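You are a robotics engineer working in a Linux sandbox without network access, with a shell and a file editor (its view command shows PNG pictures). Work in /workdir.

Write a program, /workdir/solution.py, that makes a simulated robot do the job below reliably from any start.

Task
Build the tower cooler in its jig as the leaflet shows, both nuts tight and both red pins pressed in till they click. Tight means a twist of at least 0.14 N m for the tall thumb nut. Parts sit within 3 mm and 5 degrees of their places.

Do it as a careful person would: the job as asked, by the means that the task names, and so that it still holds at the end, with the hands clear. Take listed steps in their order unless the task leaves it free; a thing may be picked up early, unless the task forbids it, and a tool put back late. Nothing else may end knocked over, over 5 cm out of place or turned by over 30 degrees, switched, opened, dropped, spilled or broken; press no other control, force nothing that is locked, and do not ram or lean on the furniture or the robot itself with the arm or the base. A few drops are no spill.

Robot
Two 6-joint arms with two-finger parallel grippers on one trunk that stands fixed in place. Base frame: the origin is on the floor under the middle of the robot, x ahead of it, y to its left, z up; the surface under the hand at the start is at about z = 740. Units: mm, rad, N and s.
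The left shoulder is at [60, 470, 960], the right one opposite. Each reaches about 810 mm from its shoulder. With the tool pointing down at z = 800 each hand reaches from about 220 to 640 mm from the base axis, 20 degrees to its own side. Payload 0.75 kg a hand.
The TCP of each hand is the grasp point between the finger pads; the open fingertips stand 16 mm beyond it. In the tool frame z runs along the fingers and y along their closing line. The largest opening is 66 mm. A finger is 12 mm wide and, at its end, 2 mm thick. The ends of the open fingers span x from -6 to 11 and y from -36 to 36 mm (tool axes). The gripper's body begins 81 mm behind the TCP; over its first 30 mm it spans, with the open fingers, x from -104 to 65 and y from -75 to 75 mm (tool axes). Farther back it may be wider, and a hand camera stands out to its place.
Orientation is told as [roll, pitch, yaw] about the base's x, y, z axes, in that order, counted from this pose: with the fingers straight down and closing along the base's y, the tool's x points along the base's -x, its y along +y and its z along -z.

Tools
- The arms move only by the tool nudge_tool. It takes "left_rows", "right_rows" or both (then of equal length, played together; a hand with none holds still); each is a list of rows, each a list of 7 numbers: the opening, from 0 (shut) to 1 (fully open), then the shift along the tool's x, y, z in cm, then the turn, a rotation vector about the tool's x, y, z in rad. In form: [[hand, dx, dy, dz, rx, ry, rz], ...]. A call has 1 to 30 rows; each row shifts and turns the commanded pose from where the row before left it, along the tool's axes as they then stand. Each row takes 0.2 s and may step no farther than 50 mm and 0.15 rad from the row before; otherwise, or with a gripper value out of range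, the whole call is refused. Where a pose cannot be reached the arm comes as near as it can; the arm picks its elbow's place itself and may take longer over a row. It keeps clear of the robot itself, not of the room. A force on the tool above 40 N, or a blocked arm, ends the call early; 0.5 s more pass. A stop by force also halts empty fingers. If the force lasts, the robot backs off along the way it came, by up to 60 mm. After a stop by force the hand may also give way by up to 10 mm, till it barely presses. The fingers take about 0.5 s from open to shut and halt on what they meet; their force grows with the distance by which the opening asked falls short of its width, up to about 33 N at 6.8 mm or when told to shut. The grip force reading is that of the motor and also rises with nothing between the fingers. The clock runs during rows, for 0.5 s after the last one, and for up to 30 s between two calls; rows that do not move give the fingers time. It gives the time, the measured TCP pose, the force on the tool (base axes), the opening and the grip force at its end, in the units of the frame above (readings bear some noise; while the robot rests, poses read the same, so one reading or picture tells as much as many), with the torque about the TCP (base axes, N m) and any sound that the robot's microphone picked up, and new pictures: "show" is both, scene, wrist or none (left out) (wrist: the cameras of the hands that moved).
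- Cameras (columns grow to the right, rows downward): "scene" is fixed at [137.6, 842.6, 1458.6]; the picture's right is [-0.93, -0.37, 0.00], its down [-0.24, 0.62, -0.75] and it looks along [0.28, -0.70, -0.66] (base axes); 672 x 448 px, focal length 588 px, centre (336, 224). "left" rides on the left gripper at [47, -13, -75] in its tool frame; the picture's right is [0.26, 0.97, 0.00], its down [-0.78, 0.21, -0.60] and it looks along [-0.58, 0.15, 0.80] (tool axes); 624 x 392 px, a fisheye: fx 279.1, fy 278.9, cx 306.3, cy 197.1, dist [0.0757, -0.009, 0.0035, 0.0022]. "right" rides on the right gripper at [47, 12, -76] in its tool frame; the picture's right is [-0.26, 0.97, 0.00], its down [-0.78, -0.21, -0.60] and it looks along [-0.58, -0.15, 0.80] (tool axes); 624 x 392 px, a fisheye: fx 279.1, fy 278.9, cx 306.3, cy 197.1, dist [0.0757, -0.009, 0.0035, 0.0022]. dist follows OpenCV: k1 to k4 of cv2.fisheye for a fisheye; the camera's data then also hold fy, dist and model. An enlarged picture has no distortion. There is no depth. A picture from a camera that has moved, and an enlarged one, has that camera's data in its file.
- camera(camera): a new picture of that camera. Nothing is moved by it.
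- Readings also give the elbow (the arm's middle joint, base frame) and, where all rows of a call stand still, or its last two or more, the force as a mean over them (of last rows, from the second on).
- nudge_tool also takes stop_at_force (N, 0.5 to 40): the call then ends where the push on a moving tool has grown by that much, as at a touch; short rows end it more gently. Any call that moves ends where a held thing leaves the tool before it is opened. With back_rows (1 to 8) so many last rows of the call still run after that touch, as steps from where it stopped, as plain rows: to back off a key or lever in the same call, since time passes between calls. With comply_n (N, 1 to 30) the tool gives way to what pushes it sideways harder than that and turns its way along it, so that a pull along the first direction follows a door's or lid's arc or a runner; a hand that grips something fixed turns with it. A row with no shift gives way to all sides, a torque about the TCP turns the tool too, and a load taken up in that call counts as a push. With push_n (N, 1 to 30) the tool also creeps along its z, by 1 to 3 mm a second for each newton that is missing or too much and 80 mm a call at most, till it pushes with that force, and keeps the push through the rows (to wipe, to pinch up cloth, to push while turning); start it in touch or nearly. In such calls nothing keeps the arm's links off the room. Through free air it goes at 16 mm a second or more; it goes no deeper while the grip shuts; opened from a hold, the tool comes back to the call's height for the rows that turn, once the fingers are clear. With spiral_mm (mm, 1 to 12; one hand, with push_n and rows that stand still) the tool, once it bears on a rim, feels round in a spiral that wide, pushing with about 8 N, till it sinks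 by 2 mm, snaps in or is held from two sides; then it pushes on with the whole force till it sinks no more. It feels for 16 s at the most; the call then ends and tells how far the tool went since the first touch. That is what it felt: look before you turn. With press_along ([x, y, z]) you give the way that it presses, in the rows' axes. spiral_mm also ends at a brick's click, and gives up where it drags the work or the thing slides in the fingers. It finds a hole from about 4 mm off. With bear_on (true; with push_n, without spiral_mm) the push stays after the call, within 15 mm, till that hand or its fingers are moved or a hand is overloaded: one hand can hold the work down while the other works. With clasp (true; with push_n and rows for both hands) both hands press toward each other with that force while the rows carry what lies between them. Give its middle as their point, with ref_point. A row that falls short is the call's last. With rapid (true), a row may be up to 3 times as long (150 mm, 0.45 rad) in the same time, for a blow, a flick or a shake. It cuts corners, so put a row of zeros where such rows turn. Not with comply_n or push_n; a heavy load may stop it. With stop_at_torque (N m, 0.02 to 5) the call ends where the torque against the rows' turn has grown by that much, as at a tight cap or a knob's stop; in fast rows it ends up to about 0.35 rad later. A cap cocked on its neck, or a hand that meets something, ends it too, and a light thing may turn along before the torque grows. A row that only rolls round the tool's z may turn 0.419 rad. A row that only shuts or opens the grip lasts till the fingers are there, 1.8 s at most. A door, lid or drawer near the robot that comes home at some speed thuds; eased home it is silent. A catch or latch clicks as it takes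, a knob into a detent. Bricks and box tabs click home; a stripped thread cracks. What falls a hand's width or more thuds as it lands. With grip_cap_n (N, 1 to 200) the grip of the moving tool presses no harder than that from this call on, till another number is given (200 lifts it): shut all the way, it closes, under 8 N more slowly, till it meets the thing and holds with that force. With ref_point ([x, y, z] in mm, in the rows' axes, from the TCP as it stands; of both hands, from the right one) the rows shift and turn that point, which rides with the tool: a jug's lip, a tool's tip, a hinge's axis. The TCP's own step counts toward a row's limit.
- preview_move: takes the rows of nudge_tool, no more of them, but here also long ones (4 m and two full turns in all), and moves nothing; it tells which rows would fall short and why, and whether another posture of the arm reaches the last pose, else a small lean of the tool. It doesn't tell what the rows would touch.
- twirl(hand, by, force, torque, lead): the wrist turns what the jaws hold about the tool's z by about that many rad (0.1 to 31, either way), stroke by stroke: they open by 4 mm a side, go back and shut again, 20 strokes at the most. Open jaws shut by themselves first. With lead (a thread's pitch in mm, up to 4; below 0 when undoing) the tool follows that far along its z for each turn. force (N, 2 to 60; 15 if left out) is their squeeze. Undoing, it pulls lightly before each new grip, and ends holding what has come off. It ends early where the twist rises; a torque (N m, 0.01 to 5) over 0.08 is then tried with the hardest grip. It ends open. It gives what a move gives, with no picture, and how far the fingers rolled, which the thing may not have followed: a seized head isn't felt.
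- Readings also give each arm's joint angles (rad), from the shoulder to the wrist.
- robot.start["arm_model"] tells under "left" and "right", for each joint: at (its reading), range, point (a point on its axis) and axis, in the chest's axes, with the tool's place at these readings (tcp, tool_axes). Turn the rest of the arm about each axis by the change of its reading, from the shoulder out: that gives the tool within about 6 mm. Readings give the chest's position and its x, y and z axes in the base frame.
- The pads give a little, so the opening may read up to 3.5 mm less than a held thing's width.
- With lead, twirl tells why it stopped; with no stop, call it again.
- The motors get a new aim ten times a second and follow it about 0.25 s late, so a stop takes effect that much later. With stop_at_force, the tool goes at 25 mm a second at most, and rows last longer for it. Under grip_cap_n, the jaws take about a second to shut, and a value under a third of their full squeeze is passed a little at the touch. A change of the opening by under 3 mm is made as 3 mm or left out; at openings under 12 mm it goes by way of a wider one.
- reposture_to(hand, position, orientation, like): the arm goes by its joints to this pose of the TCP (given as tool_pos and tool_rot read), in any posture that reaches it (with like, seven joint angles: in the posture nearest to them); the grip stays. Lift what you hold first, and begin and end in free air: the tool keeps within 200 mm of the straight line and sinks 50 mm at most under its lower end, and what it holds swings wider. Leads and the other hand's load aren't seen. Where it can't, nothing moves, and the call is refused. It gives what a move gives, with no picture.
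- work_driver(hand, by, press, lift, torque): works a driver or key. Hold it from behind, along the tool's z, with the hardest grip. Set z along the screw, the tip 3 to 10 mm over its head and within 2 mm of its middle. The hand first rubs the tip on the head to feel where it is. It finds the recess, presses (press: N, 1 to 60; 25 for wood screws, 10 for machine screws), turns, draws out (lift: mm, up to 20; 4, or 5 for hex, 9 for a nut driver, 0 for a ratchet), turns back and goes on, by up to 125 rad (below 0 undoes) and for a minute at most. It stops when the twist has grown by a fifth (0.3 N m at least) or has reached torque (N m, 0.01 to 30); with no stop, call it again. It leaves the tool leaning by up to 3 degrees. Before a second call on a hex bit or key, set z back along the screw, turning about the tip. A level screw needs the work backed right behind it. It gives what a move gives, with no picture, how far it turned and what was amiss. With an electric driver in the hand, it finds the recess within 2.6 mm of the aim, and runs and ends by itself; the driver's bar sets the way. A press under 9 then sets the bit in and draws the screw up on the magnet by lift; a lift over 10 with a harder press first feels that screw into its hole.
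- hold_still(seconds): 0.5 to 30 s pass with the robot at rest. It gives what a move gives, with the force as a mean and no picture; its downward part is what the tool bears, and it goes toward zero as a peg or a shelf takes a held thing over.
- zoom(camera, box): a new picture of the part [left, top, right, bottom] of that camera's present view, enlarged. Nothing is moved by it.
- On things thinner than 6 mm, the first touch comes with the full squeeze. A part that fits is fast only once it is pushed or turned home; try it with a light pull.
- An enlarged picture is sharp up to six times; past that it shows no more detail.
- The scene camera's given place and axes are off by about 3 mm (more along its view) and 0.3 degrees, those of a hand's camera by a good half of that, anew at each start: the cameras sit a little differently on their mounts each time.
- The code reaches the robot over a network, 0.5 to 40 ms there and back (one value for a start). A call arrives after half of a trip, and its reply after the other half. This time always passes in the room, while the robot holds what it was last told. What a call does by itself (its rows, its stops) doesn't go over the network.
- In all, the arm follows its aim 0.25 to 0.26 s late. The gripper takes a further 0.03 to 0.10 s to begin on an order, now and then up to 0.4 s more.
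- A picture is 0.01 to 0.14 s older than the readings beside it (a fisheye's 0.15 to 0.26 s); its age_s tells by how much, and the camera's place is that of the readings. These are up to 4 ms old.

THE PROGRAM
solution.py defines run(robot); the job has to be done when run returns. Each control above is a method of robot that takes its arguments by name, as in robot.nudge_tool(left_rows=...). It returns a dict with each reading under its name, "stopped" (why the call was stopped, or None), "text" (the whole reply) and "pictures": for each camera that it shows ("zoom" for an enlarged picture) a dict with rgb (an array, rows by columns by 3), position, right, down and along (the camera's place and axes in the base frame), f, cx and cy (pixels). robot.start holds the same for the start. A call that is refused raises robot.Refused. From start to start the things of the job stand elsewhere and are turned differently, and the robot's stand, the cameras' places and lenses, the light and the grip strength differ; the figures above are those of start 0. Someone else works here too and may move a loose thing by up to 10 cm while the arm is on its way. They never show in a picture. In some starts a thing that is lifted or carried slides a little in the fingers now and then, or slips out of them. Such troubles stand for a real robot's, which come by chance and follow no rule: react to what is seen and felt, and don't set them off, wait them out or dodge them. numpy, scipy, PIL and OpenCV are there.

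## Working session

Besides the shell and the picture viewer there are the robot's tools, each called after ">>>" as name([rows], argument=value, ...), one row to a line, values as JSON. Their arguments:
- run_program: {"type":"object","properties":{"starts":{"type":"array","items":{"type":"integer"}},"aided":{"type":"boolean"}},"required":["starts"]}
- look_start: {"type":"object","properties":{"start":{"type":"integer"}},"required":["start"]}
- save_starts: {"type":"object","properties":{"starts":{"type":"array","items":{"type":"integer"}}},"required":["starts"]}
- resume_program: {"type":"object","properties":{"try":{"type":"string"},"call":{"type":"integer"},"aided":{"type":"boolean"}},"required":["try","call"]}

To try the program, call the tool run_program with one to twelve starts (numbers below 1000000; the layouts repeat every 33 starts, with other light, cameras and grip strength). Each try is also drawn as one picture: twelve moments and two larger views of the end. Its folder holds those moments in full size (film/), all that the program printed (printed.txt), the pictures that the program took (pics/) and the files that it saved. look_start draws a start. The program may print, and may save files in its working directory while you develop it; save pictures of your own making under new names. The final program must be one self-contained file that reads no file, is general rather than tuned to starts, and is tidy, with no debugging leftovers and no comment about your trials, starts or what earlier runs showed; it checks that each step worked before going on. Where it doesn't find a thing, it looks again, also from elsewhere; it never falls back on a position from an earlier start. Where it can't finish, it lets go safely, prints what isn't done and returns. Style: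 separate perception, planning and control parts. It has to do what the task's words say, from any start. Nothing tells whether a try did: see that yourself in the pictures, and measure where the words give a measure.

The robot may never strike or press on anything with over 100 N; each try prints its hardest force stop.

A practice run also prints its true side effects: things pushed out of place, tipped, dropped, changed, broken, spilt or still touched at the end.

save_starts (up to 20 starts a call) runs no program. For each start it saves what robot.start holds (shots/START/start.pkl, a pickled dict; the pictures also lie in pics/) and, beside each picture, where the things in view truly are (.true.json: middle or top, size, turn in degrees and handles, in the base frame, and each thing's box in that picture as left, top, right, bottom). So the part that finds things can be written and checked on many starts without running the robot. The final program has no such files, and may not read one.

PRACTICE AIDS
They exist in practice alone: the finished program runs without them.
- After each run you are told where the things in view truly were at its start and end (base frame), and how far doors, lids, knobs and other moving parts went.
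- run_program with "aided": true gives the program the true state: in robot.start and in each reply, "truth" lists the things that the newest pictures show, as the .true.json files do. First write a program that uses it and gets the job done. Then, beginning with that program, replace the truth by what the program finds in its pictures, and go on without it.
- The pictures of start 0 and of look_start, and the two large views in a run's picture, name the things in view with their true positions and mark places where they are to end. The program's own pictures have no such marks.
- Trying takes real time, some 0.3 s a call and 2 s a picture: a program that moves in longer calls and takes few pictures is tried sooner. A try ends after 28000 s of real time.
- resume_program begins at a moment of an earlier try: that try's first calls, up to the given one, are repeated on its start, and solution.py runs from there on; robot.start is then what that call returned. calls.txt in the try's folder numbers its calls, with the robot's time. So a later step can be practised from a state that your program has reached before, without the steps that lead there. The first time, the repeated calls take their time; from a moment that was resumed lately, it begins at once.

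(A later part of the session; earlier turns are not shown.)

```bash
cd /workdir; cat src/e_x_find.py src/e_xx_fallen.py
```

```text
# =====================================================================================
# Perception: finding things whose place is not known
# =====================================================================================

class Colours:
    """Sorts a view's pixels by comparing them with the blue of the bare table."""

    def __init__(self, view):
        r, g, b = np.moveaxis(np.log(cv2.GaussianBlur(view.rgb.astype(np.float32), (0, 0), 1.1) + 10), 2, 0)
        blue, green = b - r, g - r
        bluish = (green > 0.25 * blue) & (green < 0.9 * blue + 0.03)
        likely = bluish & (blue > 0.17) & (b > np.log(70))
        hue, light = (np.median(blue[likely]), np.median(b[likely])) if likely.mean() > 0.02 else (0.45, np.log(160))
        self.light = np.maximum(r, b) - light
        self.warmth = -blue
        self.red = (green < -0.45) & (b - g > 0.4 * green)
        self.tab = (blue > hue + 0.4) & (b - g > 0.36) & (self.light > -0.9)
        self.bare = bluish & (blue > 0.36 * hue) & (self.light > -1.25) & ~self.tab
        self.dark = (self.light < -0.3) & ~self.bare
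        self.glare = r > np.log(255)
        self.white = 0.03 + 0.35 * (0.5 - hue)
        self.copper, self.black = (self.warmth > self.white + 0.4) & ~self.red, self.dark & (self.light < -0.8)

    def suit(self, kind, at):
        """Whether the pixels have the colours of this kind of thing."""
        red, dark, warm = self.red[at].mean(), self.dark[at].mean(), (self.warmth[at] > self.white + 0.25).mean()
        if kind is PIN:
            return red > 0.35
        if kind is FAN:
            return dark > 0.2 and self.tab[at].mean() > 0.015
        if kind in (RACK, BLOCK):
            return dark > 0.35 and warm < (0.7 if kind is RACK else 0.4)
        if kind in PLATES:
            return True
        if kind in (BASE, PIPE):
            return warm > 0.1 or self.glare[at].mean() > 0.3
        return red < 0.2 and warm < 0.2 and dark < 0.6


def silhouette(view, shape, T, grow=0, mask=None):
    """The pixels that the shape covers; T is its pose in the camera's axes."""
    mask = np.zeros(view.rgb.shape[:2], np.uint8) if mask is None else mask
    for corners in shape.hulls:
        seen = carry(T, corners)
        if seen[:, 2].max() > 5:
            outline = cv2.convexHull(np.clip(view.pixels(seen), -2e4, 2e4).round().astype(np.int32))
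            cv2.fillConvexPoly(mask, outline, 1)
            if grow:
                cv2.polylines(mask, [outline], True, 1, 2 * grow)
    return mask


def swell(mask, pixels):
    return cv2.dilate(mask, cv2.getStructuringElement(cv2.MORPH_ELLIPSE, (2 * pixels + 1,) * 2))


class Finder:
    """Explains what is not bare table in a view by the shapes of the things that are missing."""

    def __init__(self, world, view):
        self.world, self.view, self.colours = world, view, Colours(view)
        self.fingers = np.zeros(view.rgb.shape[:2], np.uint8)
        for shape, T, _ in view.screens:
            silhouette(view, shape, T, 8, self.fingers)
        bare = cv2.morphologyEx(self.colours.bare.astype(np.uint8) & ~self.fingers, cv2.MORPH_OPEN, np.ones((9, 9)))
        _, labels, stats, _ = cv2.connectedComponentsWithStats(bare)
        self.open_table = bare & (stats[labels, cv2.CC_STAT_AREA] > 4000)
        self.table, self.tried = np.zeros_like(bare), []
        if self.open_table.any():
            cv2.fillConvexPoly(self.table, cv2.convexHull(cv2.findNonZero(self.open_table)), 1)

    def explained(self, apart=None, kinds=FIXTURES + PARTS):
        mask = self.fingers.copy()
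        for thing in self.world.things:
            in_sight = thing.parent is self.view.hand or not isinstance(thing.parent, Hand)
            if thing is not apart and thing.kind in kinds and in_sight:
                silhouette(self.view, thing.shape, self.world.expect(self.view, thing)[0], 4, mask)
        return mask

    def unexplained(self, kind=None):
        """The pixels that show neither the table nor a known thing, or the kind's colour where it should not be."""
        colours = self.colours
        found = ~colours.bare & (self.explained() == 0)
        for tint, kinds in ((colours.red, (PIN,)), (colours.copper, (BASE, PIPE, COPPER_PACK)),
                            (colours.black, (FAN, COVER, RACK, BLOCK))):
            if kind in kinds:
                found |= tint & (self.explained(kinds=(*kinds, LEAFLET)) == 0)
        return found & (self.table > 0)

    def blobs(self, mask):
        """Each patch of the mask: its pixels and its area in square mm."""
        view, rest = self.view, cv2.morphologyEx(mask.astype(np.uint8), cv2.MORPH_OPEN, np.ones((4, 4)))
        count, labels = cv2.connectedComponents(swell(rest, 3))
        found = []
        for label in range(1, count):
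            uv = np.argwhere((labels == label) & (rest > 0))[:, ::-1]
            ray = np.r_[(uv.mean(0) - view.centre) / view.f, 1]
            away = norm(view.on_level(uv.mean(0), TABLE + 10) - view.at[:3, 3])
            area = len(uv) * (away / view.f) ** 2 / norm(ray) ** 3
            if area > 60 and away < 800:
                found.append((uv, area))
        return sorted(found, key=lambda blob: -blob[1])

    def riddles(self, kind):
        """Where on the table something shows that may be of this kind, and how large it is."""
        return [(self.view.on_level(uv.mean(0), TABLE + 8), area) for uv, area in self.blobs(self.unexplained(kind))
                if (self.colours.suit(kind, tuple(uv.T[::-1])) if kind is PIN else area > 150)]

    def judge(self, kind, T, fit, known):
        """How well a fit does by its edges, by what it covers and by what lies around it."""
        view, colours = self.view, self.colours
        inside = silhouette(view, kind.shape, T)
        shown = (inside > 0) & (known == 0)
        in_view = view.inside(view.pixels(carry(T, kind.shape.cloud))).mean()
        if shown.sum() < max(0.5 * inside.sum(), 30) or in_view < 0.8:
            return 0.0
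        around = (swell(inside, 8) > swell(inside, 3)) & (known == 0) & (self.table > 0)
        filled = 1 - colours.bare[shown].mean()
        alone = colours.bare[around].mean() if around.any() else 0.0
        if not colours.suit(kind, shown):
            return 0.0
        return fit.score * min(1.0, filled / 0.7) ** 2 * min(1.0, 0.6 + 0.5 * alone)

    def slid(self, shape, rest, spot, yaw, reach):
        """Slide the shape, turned by yaw, over the table; `reach` counts in the shape's radii."""
        view = self.view
        size = shape.radius * view.f / max(carry(inv(view.at), spot)[2], 50)
        W = pose(rot_z(yaw), spot - rot_z(yaw) @ carry(rest, shape.middle)) @ rest
        _, at, normals = edge_samples(view, shape, inv(view.at) @ W, count=90)
        if len(at) < 12:
            return -1.0, spot, yaw, W
        scale = 2 if size < 45 else 4 if size < 120 else 8
        slide, score = slide_match(view, at, normals, np.clip(reach * size, 6, 140), scale)
        moved = view.on_level(view.project(spot) + slide, spot[2])
        return score, moved, yaw, shift(*(moved - spot)) @ W

    def guesses(self, kind, rest, uv):
        """The most promising poses of the kind on the patch."""
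        shape, upright = kind.shape, abs(rest[2, 2]) > 0.99
        turns = 1 if kind.round and upright else 24 // len(kind.twins) if upright else 24
        points = self.view.on_level(uv[::7], TABLE + carry(rest, shape.middle)[2])
        spot = (np.percentile(points, 10, axis=0) + np.percentile(points, 90, axis=0)) / 2
        reach = max(0.45, 0.5 * np.ptp(points, axis=0).max() / shape.radius - 0.5)
        coarse = [self.slid(shape, rest, spot, rad(15) * k, reach) for k in range(turns)]
        fine = [max((self.slid(shape, rest, at, yaw + rad(more), 0.15) for more in (-5, 0, 5)), key=lambda g: g[0])
                for _, at, yaw, _ in sorted(coarse, key=lambda g: -g[0])[:4]]
        fine.sort(key=lambda g: -g[0])
        return [W for score, _, _, W in fine[:3] if score > max(0.75 * fine[0][0], 0)]

    def best_on(self, uv, area, kinds, known, fallen):
        """The best explanation of a patch: its merit, the kind, its guessed pose and the fit."""
        view, best = self.view, (0.0, None, None, None)
        patch = np.zeros(known.shape, bool)
        patch[uv[:, 1], uv[:, 0]] = True
        for kind in kinds:
            if not 0.12 < area / kind.shape.radius ** 2 < 8:
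                continue
            for rest in kind.rests if fallen else kind.rests[:1]:
                for W in self.guesses(kind, rest, uv):
                    T = inv(view.at) @ W
                    doubt = self.world.camera_doubt(view, T) + on_table(W, 4, 8)
                    others = self.world.in_front(view, kind.shape, T)
                    fit, reach = Fit(T), max(6, 0.15 * kind.shape.radius * view.f / T[2, 3])
                    for _ in range(3 if kind is JIG else 1):
                        fit = fit_edges(view, kind.shape, fit.T, doubt, others, reach)
                    merit = self.judge(kind, fit.T, fit, known)
                    covered = silhouette(view, kind.shape, fit.T, 3)[patch].mean()
                    merit *= min(1.0, 0.45 + 0.7 * covered)
                    if merit > best[0]:
                        best = merit, kind, W, fit
        return best

    def search(self, wanted, fallen=False):
        """Go through the patches not yet tried, the largest first, and yield the best match of each."""
        while wanted():
            self.world.aim_view(self.view)
            known = self.explained()
            fresh = [(uv, area) for uv, area in self.blobs(self.unexplained()) if not any(
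                norm(uv.mean(0) - at) < 6 and 0.8 < area / size < 1.25 and set(wanted()) <= kinds
                for at, size, kinds in self.tried)]
            if not fresh:
                return
            uv, area = fresh[0]
            self.tried.append((uv.mean(0), area, set(wanted())))
            merit, kind, W, fit = self.best_on(uv, area, wanted(), known, fallen)
            if kind and merit > 0.15: debug('blob', uv.mean(0).round(), round(area), kind, round(merit, 2), round(fit.score, 2), W[:2, 3].round())
            if merit > (0.55 if kind is JIG else 0.5 if kind in PLATES else 0.33):
                yield merit, kind, W, fit

    def shown(self, shape, W, apart=None):
        """The pixels that the shape would cover and nothing else explains; None if too little of it would show."""
        self.world.aim_view(self.view)
        T = inv(self.view.at) @ W
        seen = carry(T, shape.cloud[::5])
        if seen[:, 2].min() < 30 or self.view.inside(self.view.pixels(seen)).mean() < 0.7:
            return None
        inside = silhouette(self.view, shape, T) > 0
        shown = inside & (self.explained(apart) == 0)
        return shown if shown.sum() > max(0.5 * inside.sum(), 30) else None

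    def bareness(self, shape, W, apart=None):
        """How much of what the shape would cover shows bare table; None if too little of it would show."""
        shown = self.shown(shape, W, apart)
        return None if shown is None else self.colours.bare[shown].mean()

    def note_tint(self, thing):
        shown, colours = self.shown(thing.shape, thing.T, thing), self.colours
        if shown is not None:
            warmth = np.percentile(colours.warmth[shown], 70) - colours.white
            thing.tints.append((np.median(colours.light[shown]), warmth))

    def afresh(self, thing, fallen=False):
        """The first match of the thing's kind as if the thing were not known: its pose on the table and the fit."""
        self.world.things.remove(thing)
        match = next(self.search(lambda: [thing.kind], fallen), None)
        self.world.things.append(thing)
        return match[2:] if match else (None, None)

    def rejoin(self, thing):
        """Find a known thing that a badly known camera shows far from where it is expected."""
        world, view, fit = self.world, self.view, self.afresh(thing)[1]
        if fit:
            expected = world.expect(view, thing)[0]
            start = min((fit.T @ twin for twin in thing.kind.twins), key=lambda T: norm(gap(expected, T)[3:]))
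            world.accept(view, thing, world.match(view, thing, start=start, most=6))
        return fit is not None

    def reconsider(self, thing, known):
        """From afar, small parts look much the same either way round. If this view shows
        the thing lying otherwise than in the known fit, enter that; gives whether it does."""
        W, fit = self.afresh(thing, True)
        debug("second opinion", round(known.score, 2), fit and (round(fit.score, 2), np.degrees(np.arccos(min(fit.T[:3, 2] @ known.T[:3, 2], 1))).round(), round(norm(fit.T[:3, 3] - known.T[:3, 3]))))
        if fit is None or fit.score < known.score + 0.03 or fit.T[:3, 2] @ known.T[:3, 2] > np.cos(rad(25)):
            return False
        self.world.accept(self.view, self.world.put(thing, W, on_table(W, 50, 30)), fit)
        return True


PIPE_IN_SLOT = spread((0.7, 0.4, 0.2), (0.4, 1.2, 1.0))


def add_missing(world, finders, kinds, fallen=False):
    """Add the missing things of these kinds: clear matches at once, then the best of the doubtful ones.

    Every plate is first taken for an aluminium pack."""
    def wanted():
        groups = [PLATES if kind in PLATES else (kind,) for kind in kinds if kind not in (COPPER_PACK, COVER)]
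        return [group[len(group) // 2] for group in groups
                if sum(kind.count - len(world.all(kind)) for kind in group) > 0]

    def add(finder, kind, W, fit):
        thing = world.put(Thing(kind, W), W, on_table(W, 50, 30))
        world.accept(finder.view, thing, fit)
        if kind is RACK:
            for x in RACK_PLACES:
                world.put(Thing(PIPE, pose()), shift(x, 0, 4), PIPE_IN_SLOT, thing)
        for other in finders:
            if other is not finder and other.bareness(kind.shape, thing.T, thing) is not None:
                world.observe(other.view, thing, 0.5)

    def stands(finder, kind, W):
        if kind not in wanted() or finder.bareness(kind.shape, W) is None:
            return False
        return all((other.bareness(kind.shape, W) or 0) < 0.8 for other in finders)

    doubtful = []
    while True:
        for finder in finders:
            for merit, *match in finder.search(wanted, fallen):
                if merit > 0.6:
                    add(finder, *match)
                else:
                    doubtful.append((merit, finder, *match))
        doubtful.sort(key=lambda entry: entry[0])
        while doubtful and not stands(*doubtful[-1][1:4]):
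            doubtful.pop()
        if not doubtful:
            return
        add(*doubtful.pop()[1:])


def sort_plates(world, finders):
    """Tell the loose plates apart by their colours in all views so far: in a single one they may glare or be shaded."""
    looks = {COPPER_PACK: (-0.1, 0.4), ALUMINIUM_PACK: (0, -0.05), COVER: (-1, 0)}
    loose = [thing for thing in world.things if thing.kind in PLATES and thing.parent is None]
    kinds = [kind for kind in PLATES for _ in range(kind.count - sum(thing not in loose for thing in world.all(kind)))]
    costs = np.zeros((len(loose), len(kinds)))
    for thing, row in zip(loose, costs):
        for finder in finders:
            finder.note_tint(thing)
        light, warmth = np.transpose(thing.tints or [looks[thing.kind]])
        look = np.array([np.clip(light, -1, 0).mean(), min(warmth.max(), 0.4)])
        row[:] = [norm((look - looks[kind]) * (1, 2.5)) ** 2 for kind in kinds]
    for thing, index in zip(loose, linear_sum_assignment(costs)[1]):
        if thing.kind is not kinds[index]: debug("plate", thing.T[:2, 3].round(), thing.kind, "->", kinds[index], np.round(thing.tints, 1).tolist())
        thing.kind = kinds[index]


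def add_pipes_in_rack(world, finders):
    """Add the missing pipes that a view shows in the rack's free slots."""
    for rack, x, finder in itertools.product(world.all(RACK), RACK_PLACES, finders):
        taken = [pipe.where()[:3, 3] for pipe in world.all(PIPE)]
        if len(taken) < PIPE.count and all(norm(place - carry(rack.T, (x, 0, 4))) > 15 for place in taken):
            pipe = world.put(Thing(PIPE, pose()), shift(x, 0, 4), PIPE_IN_SLOT, rack)
            fit = world.observe(finder.view, pipe, 0.5)
            if fit.score < 0.5 or fit.samples < 100:
                world.forget(pipe)


class TableMap:
    """A chart of where the bare table has been seen, and where something else."""

    CELL, CORNER, SIZE = 5.0, np.array([100.0, -900.0]), (190, 360)

    def __init__(self):
        self.bare, self.seen, self.inland = np.zeros(self.SIZE, bool), np.zeros(self.SIZE, bool), np.zeros(self.SIZE)
        grid = np.indices(self.SIZE) * self.CELL + self.CORNER[:, None, None]
        self.points = np.dstack([*grid, np.full(self.SIZE, TABLE)])

    def add(self, finder):
        view = finder.view
        seen = carry(inv(view.at), self.points)
        uv = view.pixels(seen)
        shown = view.inside(uv) & (seen[..., 2] > 50) & (view.at[2, 3] - TABLE > 0.5 * np.linalg.norm(seen, axis=2))
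        col, row = uv[shown].round().astype(int).T
        self.bare[shown] |= finder.open_table[row, col] > 0
        self.seen[shown] |= finder.fingers[row, col] == 0
        self.find_rim()

    def find_rim(self):
        """Work out for each cell how far it lies inside the table's rim."""
        top = np.zeros(self.SIZE, np.uint8)
        bare = cv2.morphologyEx(self.bare.astype(np.uint8), cv2.MORPH_OPEN, np.ones((7, 7)))
        if bare.any():
            cv2.fillConvexPoly(top, cv2.convexHull(cv2.findNonZero(bare)), 1)
        self.inland = cv2.distanceTransform(top, cv2.DIST_L2, 3) * self.CELL

    def cells(self, points):
        cells = ((points[..., :2] - self.CORNER) / self.CELL).round().astype(int)
        return tuple(np.clip(cells, 0, np.array(self.SIZE) - 1).T)

    def carries(self, points):
        """Whether the points lie well inside the table's rim."""
        return self.inland[self.cells(points)].min() > 14

    def leaflet(self):
        """The pose of a wide board's foot, with bare table before and beside it, or None."""
        chart = (self.bare * 1.0 - (self.seen & ~self.bare)).astype(np.float32)
        x, y = np.indices((61, 121)) * self.CELL - np.array([150.0, 300.0])[:, None, None]
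        best = 0.0, None
        for yaw in rad(np.arange(-30, 31, 1.5)):
            behind, beside = x * np.cos(yaw) + y * np.sin(yaw), np.abs(y * np.cos(yaw) - x * np.sin(yaw))
            board = (behind > 0) & (behind < 50) & (beside < 211)
            mask = (((behind > -30) & (behind < 25) & (beside < 250) & ~board) * 1.0 - board).astype(np.float32)
            score = cv2.filter2D(chart, -1, mask, borderType=cv2.BORDER_CONSTANT) / np.abs(mask).sum()
            cell = np.unravel_index(score.argmax(), self.SIZE)
            if score[cell] > best[0]:
                best = score[cell], pose(rot_z(yaw), self.points[cell])
        debug('leaflet', best[0])
        return best[1] if best[0] > 0.7 else None


# =====================================================================================
# Perception: finding a part that has fallen, whichever way it lies
# =====================================================================================

def sides_of(kind, apart=rad(10)):
    """Directions in the kind's axes, about so far apart, from which it does not look the same."""
    z, turn = np.linspace(0.999, -0.05 if kind in PACKS else -0.999, 2000), 2.39996 * np.arange(2000)
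    sides, taken = [], np.zeros((0, 3))
    for way in np.c_[np.sqrt(1 - z * z) * np.cos(turn), np.sqrt(1 - z * z) * np.sin(turn), z]:
        if (taken @ way).max(initial=-1) < np.cos(0.9 * apart):
            sides.append(way)
            taken = np.r_[taken, kind.twins[:, :3, :3] @ way]
    return sides


class Clues:
    """The edges and patches in a view that the known things do not explain."""

    def __init__(self, world, view):
        self.finder, self.view, self.at = Finder(world, view), view, view.at
        self.things = [(thing.shape, inv(view.at) @ thing.where(), -1.0)
                       for thing in world.things if not isinstance(thing.parent, Hand)]
        old = np.zeros((View.BINS, *(view.size[::-1] // 2)), np.uint8)
        for shape, T, _ in self.things:
            _, uv, normals = edge_samples(view, shape, T, world.in_front(view, shape, T), 3000, 2.0)
            old[self.cells(uv, normals)] = 1
        self.old = np.array([swell(layer, 1) for layer in old | np.roll(old, 1, 0) | np.roll(old, -1, 0)])

    @staticmethod
    def cells(uv, normals):
        return bins_of(normals), (uv[:, 1] / 2).astype(int), (uv[:, 0] / 2).astype(int)

    def maps(self, kind, scale):
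        """The coarse edge maps without the known edges, and as a last layer where the kind may be."""
        edges = self.view.edge_maps(scale)

        def coarse(image):
            return cv2.resize(image.astype(np.float32), edges.shape[:0:-1], interpolation=cv2.INTER_AREA)

        new = [np.minimum(layer, layer * (1 - 0.8 * coarse(swell(old, scale // 4))))
               for layer, old in zip(edges, self.old)]
        return np.array(new + [0.25 * coarse(np.where(self.finder.colours.bare, -1, self.finder.unexplained(kind)))])

    def guesses(self, kind, spot, heights, reach):
        """The best poses, in the base frame, of the kind with its middle near the spot at one of these heights."""
        view, shape, found = self.view, kind.shape, []
        ray = carry(inv(self.at), spot)
        pixels = view.f / ray[2]
        scale = int(np.clip(shape.radius * pixels / 18, 2, 6))
        slider, toward = Slider(self.maps(kind, scale), scale, reach * pixels), np.c_[(*across(unit(-ray)), unit(-ray))]
        rolls = toward @ ROLLS[::2, :3, :3] @ toward.T
        middles = ray * ((self.at[2, 3] - np.array(heights)) / (self.at[2, 3] - spot[2]))[:, None]
        body = np.array([hull.mean(0) for hull in shape.hulls] + list(shape.cloud[::len(shape.cloud) // 24]))
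        for side in sides_of(kind):
            R = toward @ np.c_[(*across(side), side)].T
            T = pose(R, ray - R @ shape.middle)
            points, uv, normals = edge_samples(Lens(view), shape, T, count=90)
            extent = len(np.unique((view.pixels(carry(T, shape.cloud)) / pixels / 12).round() @ (1, 1000))) ** 0.3
            points, angles = (np.r_[points, body] - shape.middle) @ R.T, np.arctan2(*normals.T[::-1])
            for index, roll in enumerate(rolls):
                turned = angles - rad(10) * index
                layers = np.r_[bins_of(np.c_[np.cos(turned), np.sin(turned)]), np.full(len(body), View.BINS)]
                for middle in middles:
                    slide, score = slider.best(view.pixels(points @ roll.T + middle), layers)
                    found.append((score * extent, roll @ R, middle, slide))
        found.sort(key=lambda guess: -guess[0])
        poses = []
        for _, R, middle, slide in found[:1500]:
            moved = view.on_level(view.pixels(middle) + slide, carry(self.at, middle)[2])
            R = rot_vec(np.cross(unit(middle), unit(carry(inv(self.at), moved)))) @ R
            W = pose(self.at[:3, :3] @ R, moved) @ shift(*-shape.middle)
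            if len(poses) < 30 and not any(alike(kind, W, other, 12, rad(18)) for other in poses):
                poses.append(W)
        return poses

    def judge(self, kind, W):
        """How much of the part's outline the view shows at W, and how well; known edges count for little."""
        view, colours, T = self.view, self.finder.colours, inv(self.at) @ W
        whole = len(edge_samples(Lens(view), kind.shape, T, count=3000)[0])
        _, uv, normals = edge_samples(view, kind.shape, T, self.things, 3000)
        inside = silhouette(view, kind.shape, T) > self.finder.fingers
        if len(uv) < 20 or not inside.any():
            return 0.0, 0.0
        place, strength = edge_peaks(view, uv, normals, 4)
        weight = 1 - 0.8 * self.old[self.cells(uv, normals)]
        match = np.average((strength * np.exp(-0.5 * (place / 1.2) ** 2)).max(1), weights=weight)
        filled = min(1.0, (1 - colours.bare[inside].mean()) / 0.7) ** 2
        return weight.sum() / whole, match * filled * (1.0 if colours.suit(kind, inside) else 0.6)

    def novelty(self, kind, W):
        """How much of what the part would cover at W has no other explanation."""
        inside = silhouette(self.view, kind.shape, inv(self.at) @ W) > 0
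        return self.finder.unexplained(kind)[inside].sum() / max(inside.sum(), 1)


class Lens:
    """A view's camera alone, with no rim to its picture and nothing in its way."""

    def __init__(self, view):
        self.pixels, self.screens = view.pixels, []

    def inside(self, uv):
        return np.ones(len(uv), bool)


def alike(kind, A, B, shift_mm, turn):
    """Whether two poses of the kind are about the same."""
    near = norm(carry(A, kind.shape.middle) - carry(B, kind.shape.middle)) < shift_mm
    return near and np.einsum("ijk,jk->i", (A @ kind.twins)[:, :3, :3], B[:3, :3]).max() > 1 + 2 * np.cos(turn)


def about_middle(shape, shift_mm, turn_deg):
    """The covariance of a shape that may shift, and turn about its middle."""
    axes = adjoint(shift(*shape.middle))
    return axes @ spread(shift_mm, turn_deg) @ axes.T


def laid_flat(kind, W):
    """The pose W brought down on the table in the nearest of the kind's rests."""
    rest = kind.nearest_rest(W)
    tipped, middle = W[:3, :3] @ rest[2, :3], kind.shape.middle
    R = rot_vec(unit(np.cross(tipped, UP)) * np.arccos(np.clip(tipped[2], -1, 1))) @ W[:3, :3]
    return pose(R, (*carry(W, middle)[:2], TABLE + carry(rest, middle)[2])) @ shift(*-middle)


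def fit_in_views(clues, kind, W, flat):
    """Fit the kind in one view after the other, each time within what the views before have left open."""
    poses, doubt = {}, on_table(laid_flat(kind, W), 5, 6) if flat else about_middle(kind.shape, 6, 8)
    for clue in clues + clues[:1]:
        W, play = laid_flat(kind, W) if flat else W, about_middle(kind.shape, 1.2, 0.3 if flat else 0.7)
        fit = seek(clue.view, kind.shape, inv(clue.at) @ W, doubt + play, clue.things, most=40 if poses else 10)
        W = poses[clue] = clue.at @ fit.T
        doubt = doubt if flat else np.linalg.inv(np.linalg.inv(doubt + play) + fit.info)
    return poses


def find_fallen(world, clues, kind, spot, reach):
    """The merit, pose and doubt of the best match for the kind near the spot, flat or leaning on other things."""
    room, shape = Room(world), kind.shape

    def weighed(order, W, flat):
        poses = fit_in_views(order, kind, W, flat)
        shown, match = np.transpose([clue.judge(kind, poses[clue]) for clue in clues])
        fitted = poses[clues[shown.argmax()]]
        W = laid_flat(kind, fitted) if flat else fitted
        apart, below = room.distance(shape, W, 12, 20), carry(W, shape.corners)[:, 2].min() - TABLE
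        lifted = abs((fitted[2] - W[2]) @ (*shape.middle, 1))
        adrift = max(min(apart, below) - 3, -2 * apart - 4, -below - 3, lifted - 2, 0)
        merit = np.average(np.sqrt(match), weights=shown + 1e-6) ** 2
        merit *= min(shown.mean() / 0.7, 1) ** 0.5 * np.exp(-(adrift / 6) ** 2)
        if flat:
            return merit, W, on_table(W, 3, 3), order
        return merit * (0.97 if apart < 5 else 0.8), W, about_middle(shape, 2.5, 3), order

    found = []
    for order in (clues[first:] + clues[:first] for first in range(len(clues))):
        view, at = order[0].view, order[0].at
        for W in order[0].guesses(kind, spot, np.arange(TABLE + 12, room.highest(spot, reach) + 35, 22), reach):
            fit = fit_edges(view, shape, inv(at) @ W, about_middle(shape, 6, 8), reach=12)
            found.append(weighed(order, at @ fit.T, False))
    found.sort(key=lambda entry: -entry[0])
    found += [weighed(order, W, True) for _, W, _, order in found[:10]]
    merit, W, doubt, _ = max(found, key=lambda entry: entry[0], default=(0.0, pose(), None, None))
    return merit * (1 + 0.8 * np.mean([clue.novelty(kind, W) for clue in clues])), W, doubt
```

```bash
cd /workdir; cat src/h_scout.py src/k_job.py
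```

```text
# =====================================================================================
# Control: looking round the table
# =====================================================================================

class Stuck(Exception):
    """The job cannot be finished."""


class Scout:
    """Moves the cameras about, to calibrate them on the jig and to find what is missing."""

    def __init__(self, world, arms):
        self.world, self.arms, self.table, self.charted = world, arms, TableMap(), False
        self.riddles, self.first_looks = [], {hand: [] for hand in world.hands}

    def room(self, apart=()):
        """Until the table is charted, all that may stand on it is kept clear of."""
        return Room(self.world, apart, TABLE if self.charted else TABLE + 125)

    def park(self, arm):
        side = arm.chain.side
        if not arm.parked:
            arm.opening = FULL_OPENING if arm.hand.width > 40 else arm.opening
            arm.travel(self.room(), arm.chain.joints(pose(rot_z(-side) @ POINTING_DOWN, (260, -470 * side, 1030))), 0)
            arm.parked = True

    def arm_of(self, hand):
        return self.arms[self.world.hands.index(hand)]

    def call(self, hand):
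        """The hand's arm, with the other one out of its way."""
        for arm in self.arms:
            if arm.hand is not hand:
                self.park(arm)
        return self.arm_of(hand)

    def visit(self, hand, point, distance, radius, unlike=(), dislike=steepness):
        """A view of the point from about that far, or None if the hand cannot get one."""
        q = viewpoint(self.room(), hand, point, distance, unlike, dislike)
        if q is None:
            return None
        arm = self.call(hand)
        arm.opening = FULL_OPENING
        arm.travel(self.room(), q)
        return arm.look(point, radius)

    def find_jig(self, hand):
        """Get the jig into a view of this hand, whose errors are not known yet."""
        world, side, earlier = self.world, -hand.chain.side, self.first_looks[hand]
        for x, y in ((450, 0), (420, 60 * side), (480, 200 * side), (400, -120 * side), (500, 0)):
            point = world.all(JIG)[0].middle() if world.all(JIG) else np.array([x, y, TABLE])
            view = self.visit(hand, point, 340 if world.all(JIG) else 430, 170 if world.all(JIG) else 270, earlier)
            if view:
                earlier.append(hand.where())
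                finder = Finder(world, view)
                if world.all(JIG) and finder.rejoin(world.all(JIG)[0]):
                    return earlier[-1:]
                if not world.all(JIG):
                    add_missing(world, [finder], [JIG])
                    if world.all(JIG):
                        return earlier[-1:]
        raise Mishap("the jig was not found")

    def calibrate(self, hand):
        """Look at the jig from several sides, which shows the errors of the joints and of the camera's mount."""
        earlier, good = self.find_jig(hand), 0
        jig = self.world.all(JIG)[0]
        for _ in range(7):
            view = self.visit(hand, jig.middle(), 280, 120, earlier)
            if view and good < 3:
                earlier.append(hand.where())
                good += self.world.observe(view, jig, 0.55).score >= 0.55 or Finder(self.world, view).rejoin(jig)
                debug_view(self.world, view, "calibrate")
            if good == 3:
                return
        self.world.distrust(hand)
        if len(self.world.things) == 1 and hand is self.world.hands[0]:
            self.world.forget(jig)
        raise Mishap(f"the {hand.name} camera could not be calibrated")

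    def stations(self, hand):
        """Points on the table from which a hand's half of it is seen."""
        middle, side = self.world.all(JIG)[0].T[:3, 3], -hand.chain.side
        return [middle + (x, side * y, 0) for x, y in ((-110, 130), (130, 130), (130, 400), (-110, 400))]

    def survey(self):
        world, finders = self.world, []
        for arm in self.arms:
            arm.reposture(arm.hand.reading)
        for hand in world.hands:
            self.calibrate(hand)
            views = [self.visit(hand, point, 390, 240) for point in self.stations(hand)]
            finders += [Finder(world, view) for view in views if view]
        self.chart(finders)
        for finder in finders: debug_view(world, finder.view, "survey")
        for kind in (LEAFLET, RACK, BLOCK, *PARTS):
            if not self.seek(kind, kind.count, thorough=kind not in (LEAFLET, BLOCK)) and kind is RACK:
                raise Stuck("the pipe rack was not found")
        self.charted = True

    def chart(self, finders):
        """Enter in the world what these views show. Once work has begun, that holds only for parts
        that cannot lean on others; the rest is left to a closer look."""
        world = self.world
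        for finder in finders:
            world.aim_view(finder.view)
            self.table.add(finder)
        foot = None if world.all(LEAFLET) else self.table.leaflet()
        if foot is not None:
            world.put(Thing(LEAFLET, foot), foot, on_table(foot, 4, 1))
        add_missing(world, finders, [RACK])
        add_pipes_in_rack(world, finders)
        plain = [kind for kind in PARTS if (kind.round if self.charted else kind is not PIPE)]
        add_missing(world, finders, [BLOCK, *plain], self.charted)
        sort_plates(world, finders)
        kinds = world.missing(PARTS if self.charted else FIXTURES + PARTS)
        self.riddles = [(point, area) for finder in finders for kind in kinds
                        for point, area in finder.riddles(kind) if self.table.carries(point)]

    def check(self, view):
        """Measure anew the loose things that the view shows, and drop those that are gone."""
        world, finder = self.world, Finder(self.world, view)
        for thing in [thing for thing in world.things if thing.parent is None and thing.kind is not LEAFLET]:
            if finder.bareness(thing.shape, thing.T, thing) is not None:
                loose = thing.kind not in (JIG, RACK)
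                world.loosen(thing, loose * on_table(thing.T, 2, 2, 0))
                fit = world.observe(view, thing, 0.45)
                if loose and fit.score < 0.45 and (finder.bareness(thing.shape, thing.T, thing) or 0) > 0.45:
                    debug("gone", thing.kind, thing.T[:3, 3])
                    world.forget(thing)
        return finder

    def nearest_hand(self, point):
        return min(self.world.hands, key=lambda hand: norm(hand.chain.shoulder - point))

    def examine(self, spot):
        """Look at a spot closely from two sides, and enter the missing parts that lie there, whichever way."""
        world, hand, earlier, finders = self.world, self.nearest_hand(spot), [], []
        size, height = max(kind.shape.radius for kind in world.missing()), Room(world).highest(spot, 50) - TABLE
        spot = np.r_[spot[:2], TABLE + 8 + height / 2]
        for _ in range(2):
            view = self.visit(hand, spot, 175 + 1.4 * size + height / 2, 40 + 1.5 * size + height / 4, earlier, slant)
            if view:
                earlier.append(hand.where())
                finders.append(self.check(view))
        for _ in range(3):
            if not finders or not world.missing():
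                break
            clues = [Clues(world, finder.view) for finder in finders]
            kinds = {kind.shape.radius: kind for kind in world.missing()}.values()
            found = [(*find_fallen(world, clues, kind, spot, 25 + 0.6 * kind.shape.radius), kind) for kind in kinds]
            debug("examined", spot, [(kind, round(merit, 2), carry(W, kind.shape.middle), W[2, :3]) for merit, W, _, kind in found])
            merit, W, doubt, kind = max(found, key=lambda entry: entry[0])
            if merit < 0.5:
                break
            self.enter(world.put(Thing(kind, W), W, doubt), finders)
        for finder in finders: debug_view(world, finder.view, "examine")

    def enter(self, thing, finders):
        """Measure a part that has just been found, and drop the loose parts next to it that it has knocked aside."""
        world = self.world
        for finder in finders:
            world.observe(finder.view, thing, 0.3)
        for other in neighbours(world, thing, 15):
            fits = [world.match(finder.view, other) for finder in finders]
            if max((fit.score for fit in fits if fit.samples > 60), default=1) < 0.42:
                debug("knocked aside", other.kind, other.middle(), [round(fit.score, 2) for fit in fits])
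                world.forget(other)
        sort_plates(world, finders)

    def seek(self, kind, count, near=None, thorough=True):
        """Look till that many of the kind are known, near a point first, then everywhere; gives whether they are."""
        world, earlier, examined = self.world, {}, []

        def fresh(spots, taken, apart):
            for spot in spots:
                if len(world.all(kind)) < count and all(norm((spot - other)[:2]) > apart for other in taken):
                    taken.append(spot)
                    yield spot

        everywhere = [(point, 380, 235) for hand in world.hands for point in self.stations(hand)]
        likely = [(point, 300, 150) for point in fresh([point for point, _ in self.riddles], [], 90)]
        looks = likely[:6] if near is None else [(near, 300, 185)] * 2
        for point, distance, radius in looks + (everywhere * 2 if thorough else everywhere[1::4]):
            if len(world.all(kind)) >= count:
                break
            hand, before = self.nearest_hand(point), earlier.setdefault(tuple(point), [])
            view = self.visit(hand, point, distance, radius, before or [hand.where()])
            if view:
                before.append(hand.where())
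                self.chart([self.check(view)])
                debug_view(world, view, "scan")
            if view and self.charted:
                riddles = sorted(self.riddles, key=lambda riddle: norm(riddle[0] - point) - 3 * riddle[1] ** 0.5)
                spots = [spot for spot, _ in riddles[:4]]
                if len(before) == 2:
                    hides = [thing.middle() for thing in world.all(JIG) + world.all(RACK)]
                    spots += [point] + [spot for spot in hides if norm(spot - point) < 200]
                for spot in fresh(spots, examined, 25):
                    self.examine(spot)
        return len(world.all(kind)) >= count

    def find_again(self, thing):
        """Drop what is known of the thing, and look for it from its last place on."""
        if thing in self.world.things:
            self.world.forget(thing)
        self.seek(thing.kind, len(self.world.all(thing.kind)) + 1, thing.middle() * (1, 1, 0) + TABLE * UP)


# =====================================================================================
# The job, step by step
# =====================================================================================

class Job:
    """Takes the leaflet's steps one after the other."""

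    def __init__(self, robot):
        self.robot, self.world, self.to_do, self.done = robot, World(robot.start), leaflet_steps(), []
        self.arms = [Arm(robot, self.world, hand) for hand in self.world.hands]
        self.scout = Scout(self.world, self.arms)
        self.planner = Planner(self.world, self.scout.table)
        self.tower = self.handler = self.seat = self.trouble = None

    def mishaps(self):
        """What is worth another try; that includes a picture which leaves a fit without an answer."""
        return Mishap, self.robot.Refused, ArithmeticError, ValueError, cv2.error

    def persist(self, action, *args, tries=10):
        """Do the action; after a mishap, find out how things stand and do it again."""
        self.trouble = None
        for _ in range(tries):
            try:
                if self.trouble:
                    self.recover()
                return action(*args)
            except self.mishaps() as trouble:
                print(f"{trouble}; trying again")
                debug("TROUBLE", repr(trouble), "" if isinstance(trouble, Mishap) else traceback.format_exc())
                self.trouble = trouble
        raise Stuck(str(self.trouble))

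    def recover(self):
        """Free the hands, and find what has gone astray."""
        astray = [self.trouble.thing] if isinstance(self.trouble, Misplaced) else []
        for arm in self.arms:
            astray += self.free(arm)
        for thing in astray:
            self.scout.find_again(thing)

    def free(self, arm):
        """Lift the hand clear and put its load down; gives a list of what it has lost."""
        if arm.parked or self.handler is None:
            return []
        arm.reposture(arm.hand.reading)
        lost = self.account_for(arm.hand.load) if arm.hand.load and not arm.holds() else []
        self.handler.rise_clear(arm, max(20, int(TABLE + 110 - arm.hand.where()[2, 3])))
        if arm.hand.load:
            self.handler.put_aside(arm)
        return lost

    def account_for(self, thing):
        """A part that has slipped is looked for in its seat if it was over it; else it is astray."""
        seat, T = self.seat or self.to_do[0], inv(self.tower.jig.T) @ thing.where()
        target = min(seat.T @ seat.kind.twins, key=lambda twin: norm(gap(twin, T)[3:]))
        if thing.kind is seat.kind and norm((T - target)[:2, 3]) < 4:
            self.tower.enter(seat, thing, target)
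            return []
        self.world.forget(thing)
        return [thing]

    def loose(self, kind):
        """The parts of the kind that are still to be built in; one that is stuck in the jig comes first."""
        things = [thing for thing in self.world.all(kind) if thing not in self.tower.parts.values()]
        return [thing for thing in things if thing.parent is self.tower.jig] or things

    def bring_nearer(self, thing, move):
        """Carry the thing by the move or, without one, drag it; gives whether there was a way to."""
        if move:
            debug("MOVE", thing.kind, thing.middle(), move.hand.name, "relay", round(move.cost, 1), move.target[:3, 3], "lean", np.degrees(lean_of(thing.where() @ move.grip.T)).round(), np.degrees(lean_of(move.grip.T)).round())
            arm = self.scout.call(move.hand)
            self.handler.pick(arm, thing, move.grip)
            self.handler.lay_down(arm, thing, [move.target])
            return True
        plan = self.planner.drag(thing)
        if plan:
            self.handler.drag(thing, *plan)
        return plan is not None

    def make_way(self):
        """Move the parts that the growing tower would shut in to where they can be reached."""
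        planner, jig, left = self.planner, self.tower.jig, []
        for index, seat in enumerate(self.to_do):
            tower = [carry(jig.T @ other.home, other.kind.shape.cloud) for other in self.to_do[:index]]
            for _ in range(6 * (self.to_do[index - 1].kind is not seat.kind)):
                near = [thing for thing in self.loose(seat.kind)
                        if thing not in left and norm(thing.middle() - jig.middle()) < 260]
                thing = next((thing for thing in near if planner.shut_in(thing, tower)), None)
                if thing is None:
                    break
                debug("RESCUE", thing.kind, thing.middle())
                if not self.bring_nearer(thing, planner.moves(thing, seat, tower)[1]()):
                    left.append(thing)

    def fetch(self, seat):
        """Get a part for the seat into a grip in which it can be seated."""
        for _ in range(10):
            if not self.scout.seek(seat.kind, sum(other.kind is seat.kind for other in self.tower.parts) + 1):
                raise Stuck(f"no {seat.kind} was found")
            things = self.loose(seat.kind)
            thing, move, direct = self.planner.choose(things, seat)
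            if move and direct:
                debug("MOVE", thing.kind, thing.middle(), move.hand.name, "direct", round(move.cost, 1), "lean", np.degrees(lean_of(thing.where() @ move.grip.T)).round(), np.degrees(lean_of(move.grip.T)).round())
                arm = self.scout.call(move.hand)
                self.handler.pick(arm, thing, move.grip)
                return arm, thing
            if not any(self.bring_nearer(other, move) for other in ([thing] if move else things)):
                break
        raise Stuck(f"the {seat.kind} could not be brought within reach")

    def fit_part(self, seat):
        """Seat the part unless it is there, check it, and fasten it if it is a nut or a pin."""
        handler, tower, self.seat = self.handler, self.tower, seat
        if seat not in tower.parts:
            handler.seat_part(*self.fetch(seat), seat)
        sits = handler.inspect(seat, seat.travel)
        if not sits and not seat.travel and tower.in_line(seat):
            handler.poke(seat, (4, 7))
            sits = handler.inspect(seat)
        if not sits and not (seat.travel and tower.in_line(seat)):
            tower.parts.pop(seat)
            raise Mishap(f"the {seat.kind} does not sit in its place")
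        if seat.travel:
            (screw_down if seat.kind is NUT else press_home)(handler, seat)
        tower.settle(seat)

    def take_step(self, seat):
        """Fit a part, after checking the loose ones that it will shut in, and after a mishap the last one too."""
        if seat not in self.tower.parts:
            for other in self.done:
                if not other.travel and (seat.covers(other) or self.trouble and other is self.done[-1]):
                    self.fit_part(other)
        self.fit_part(seat)

    def prepare(self):
        """Calibrate the hands, find all things, and move those that the tower would shut in."""
        self.persist(self.scout.survey, tries=4)
        self.tower = Tower(self.world)
        self.handler = Handler(self.scout, self.planner, self.tower)
        self.persist(self.make_way)

    def advance(self):
        """Take the next step."""
        for arm in self.arms:
            arm.clicks = 0
        self.persist(self.take_step, self.to_do[0])
        self.done.append(self.to_do.pop(0))

    def withdraw(self):
        """Put down what is still held, and take both hands away."""
        for arm, again in itertools.product(self.arms, range(3)):
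            try:
                if again or self.to_do:
                    self.free(arm)
                self.scout.park(arm)
            except self.mishaps() as trouble:
                print(trouble)


def run(robot):
    job = Job(robot)
    try:
        job.prepare()
        while job.to_do:
            job.advance()
    except Exception as trouble:
        print(f"Giving up: {trouble}")
    job.withdraw()
    print("Not done: " + ", ".join(seat.kind.name for seat in job.to_do) if job.to_do else "The cooler is built.")
```

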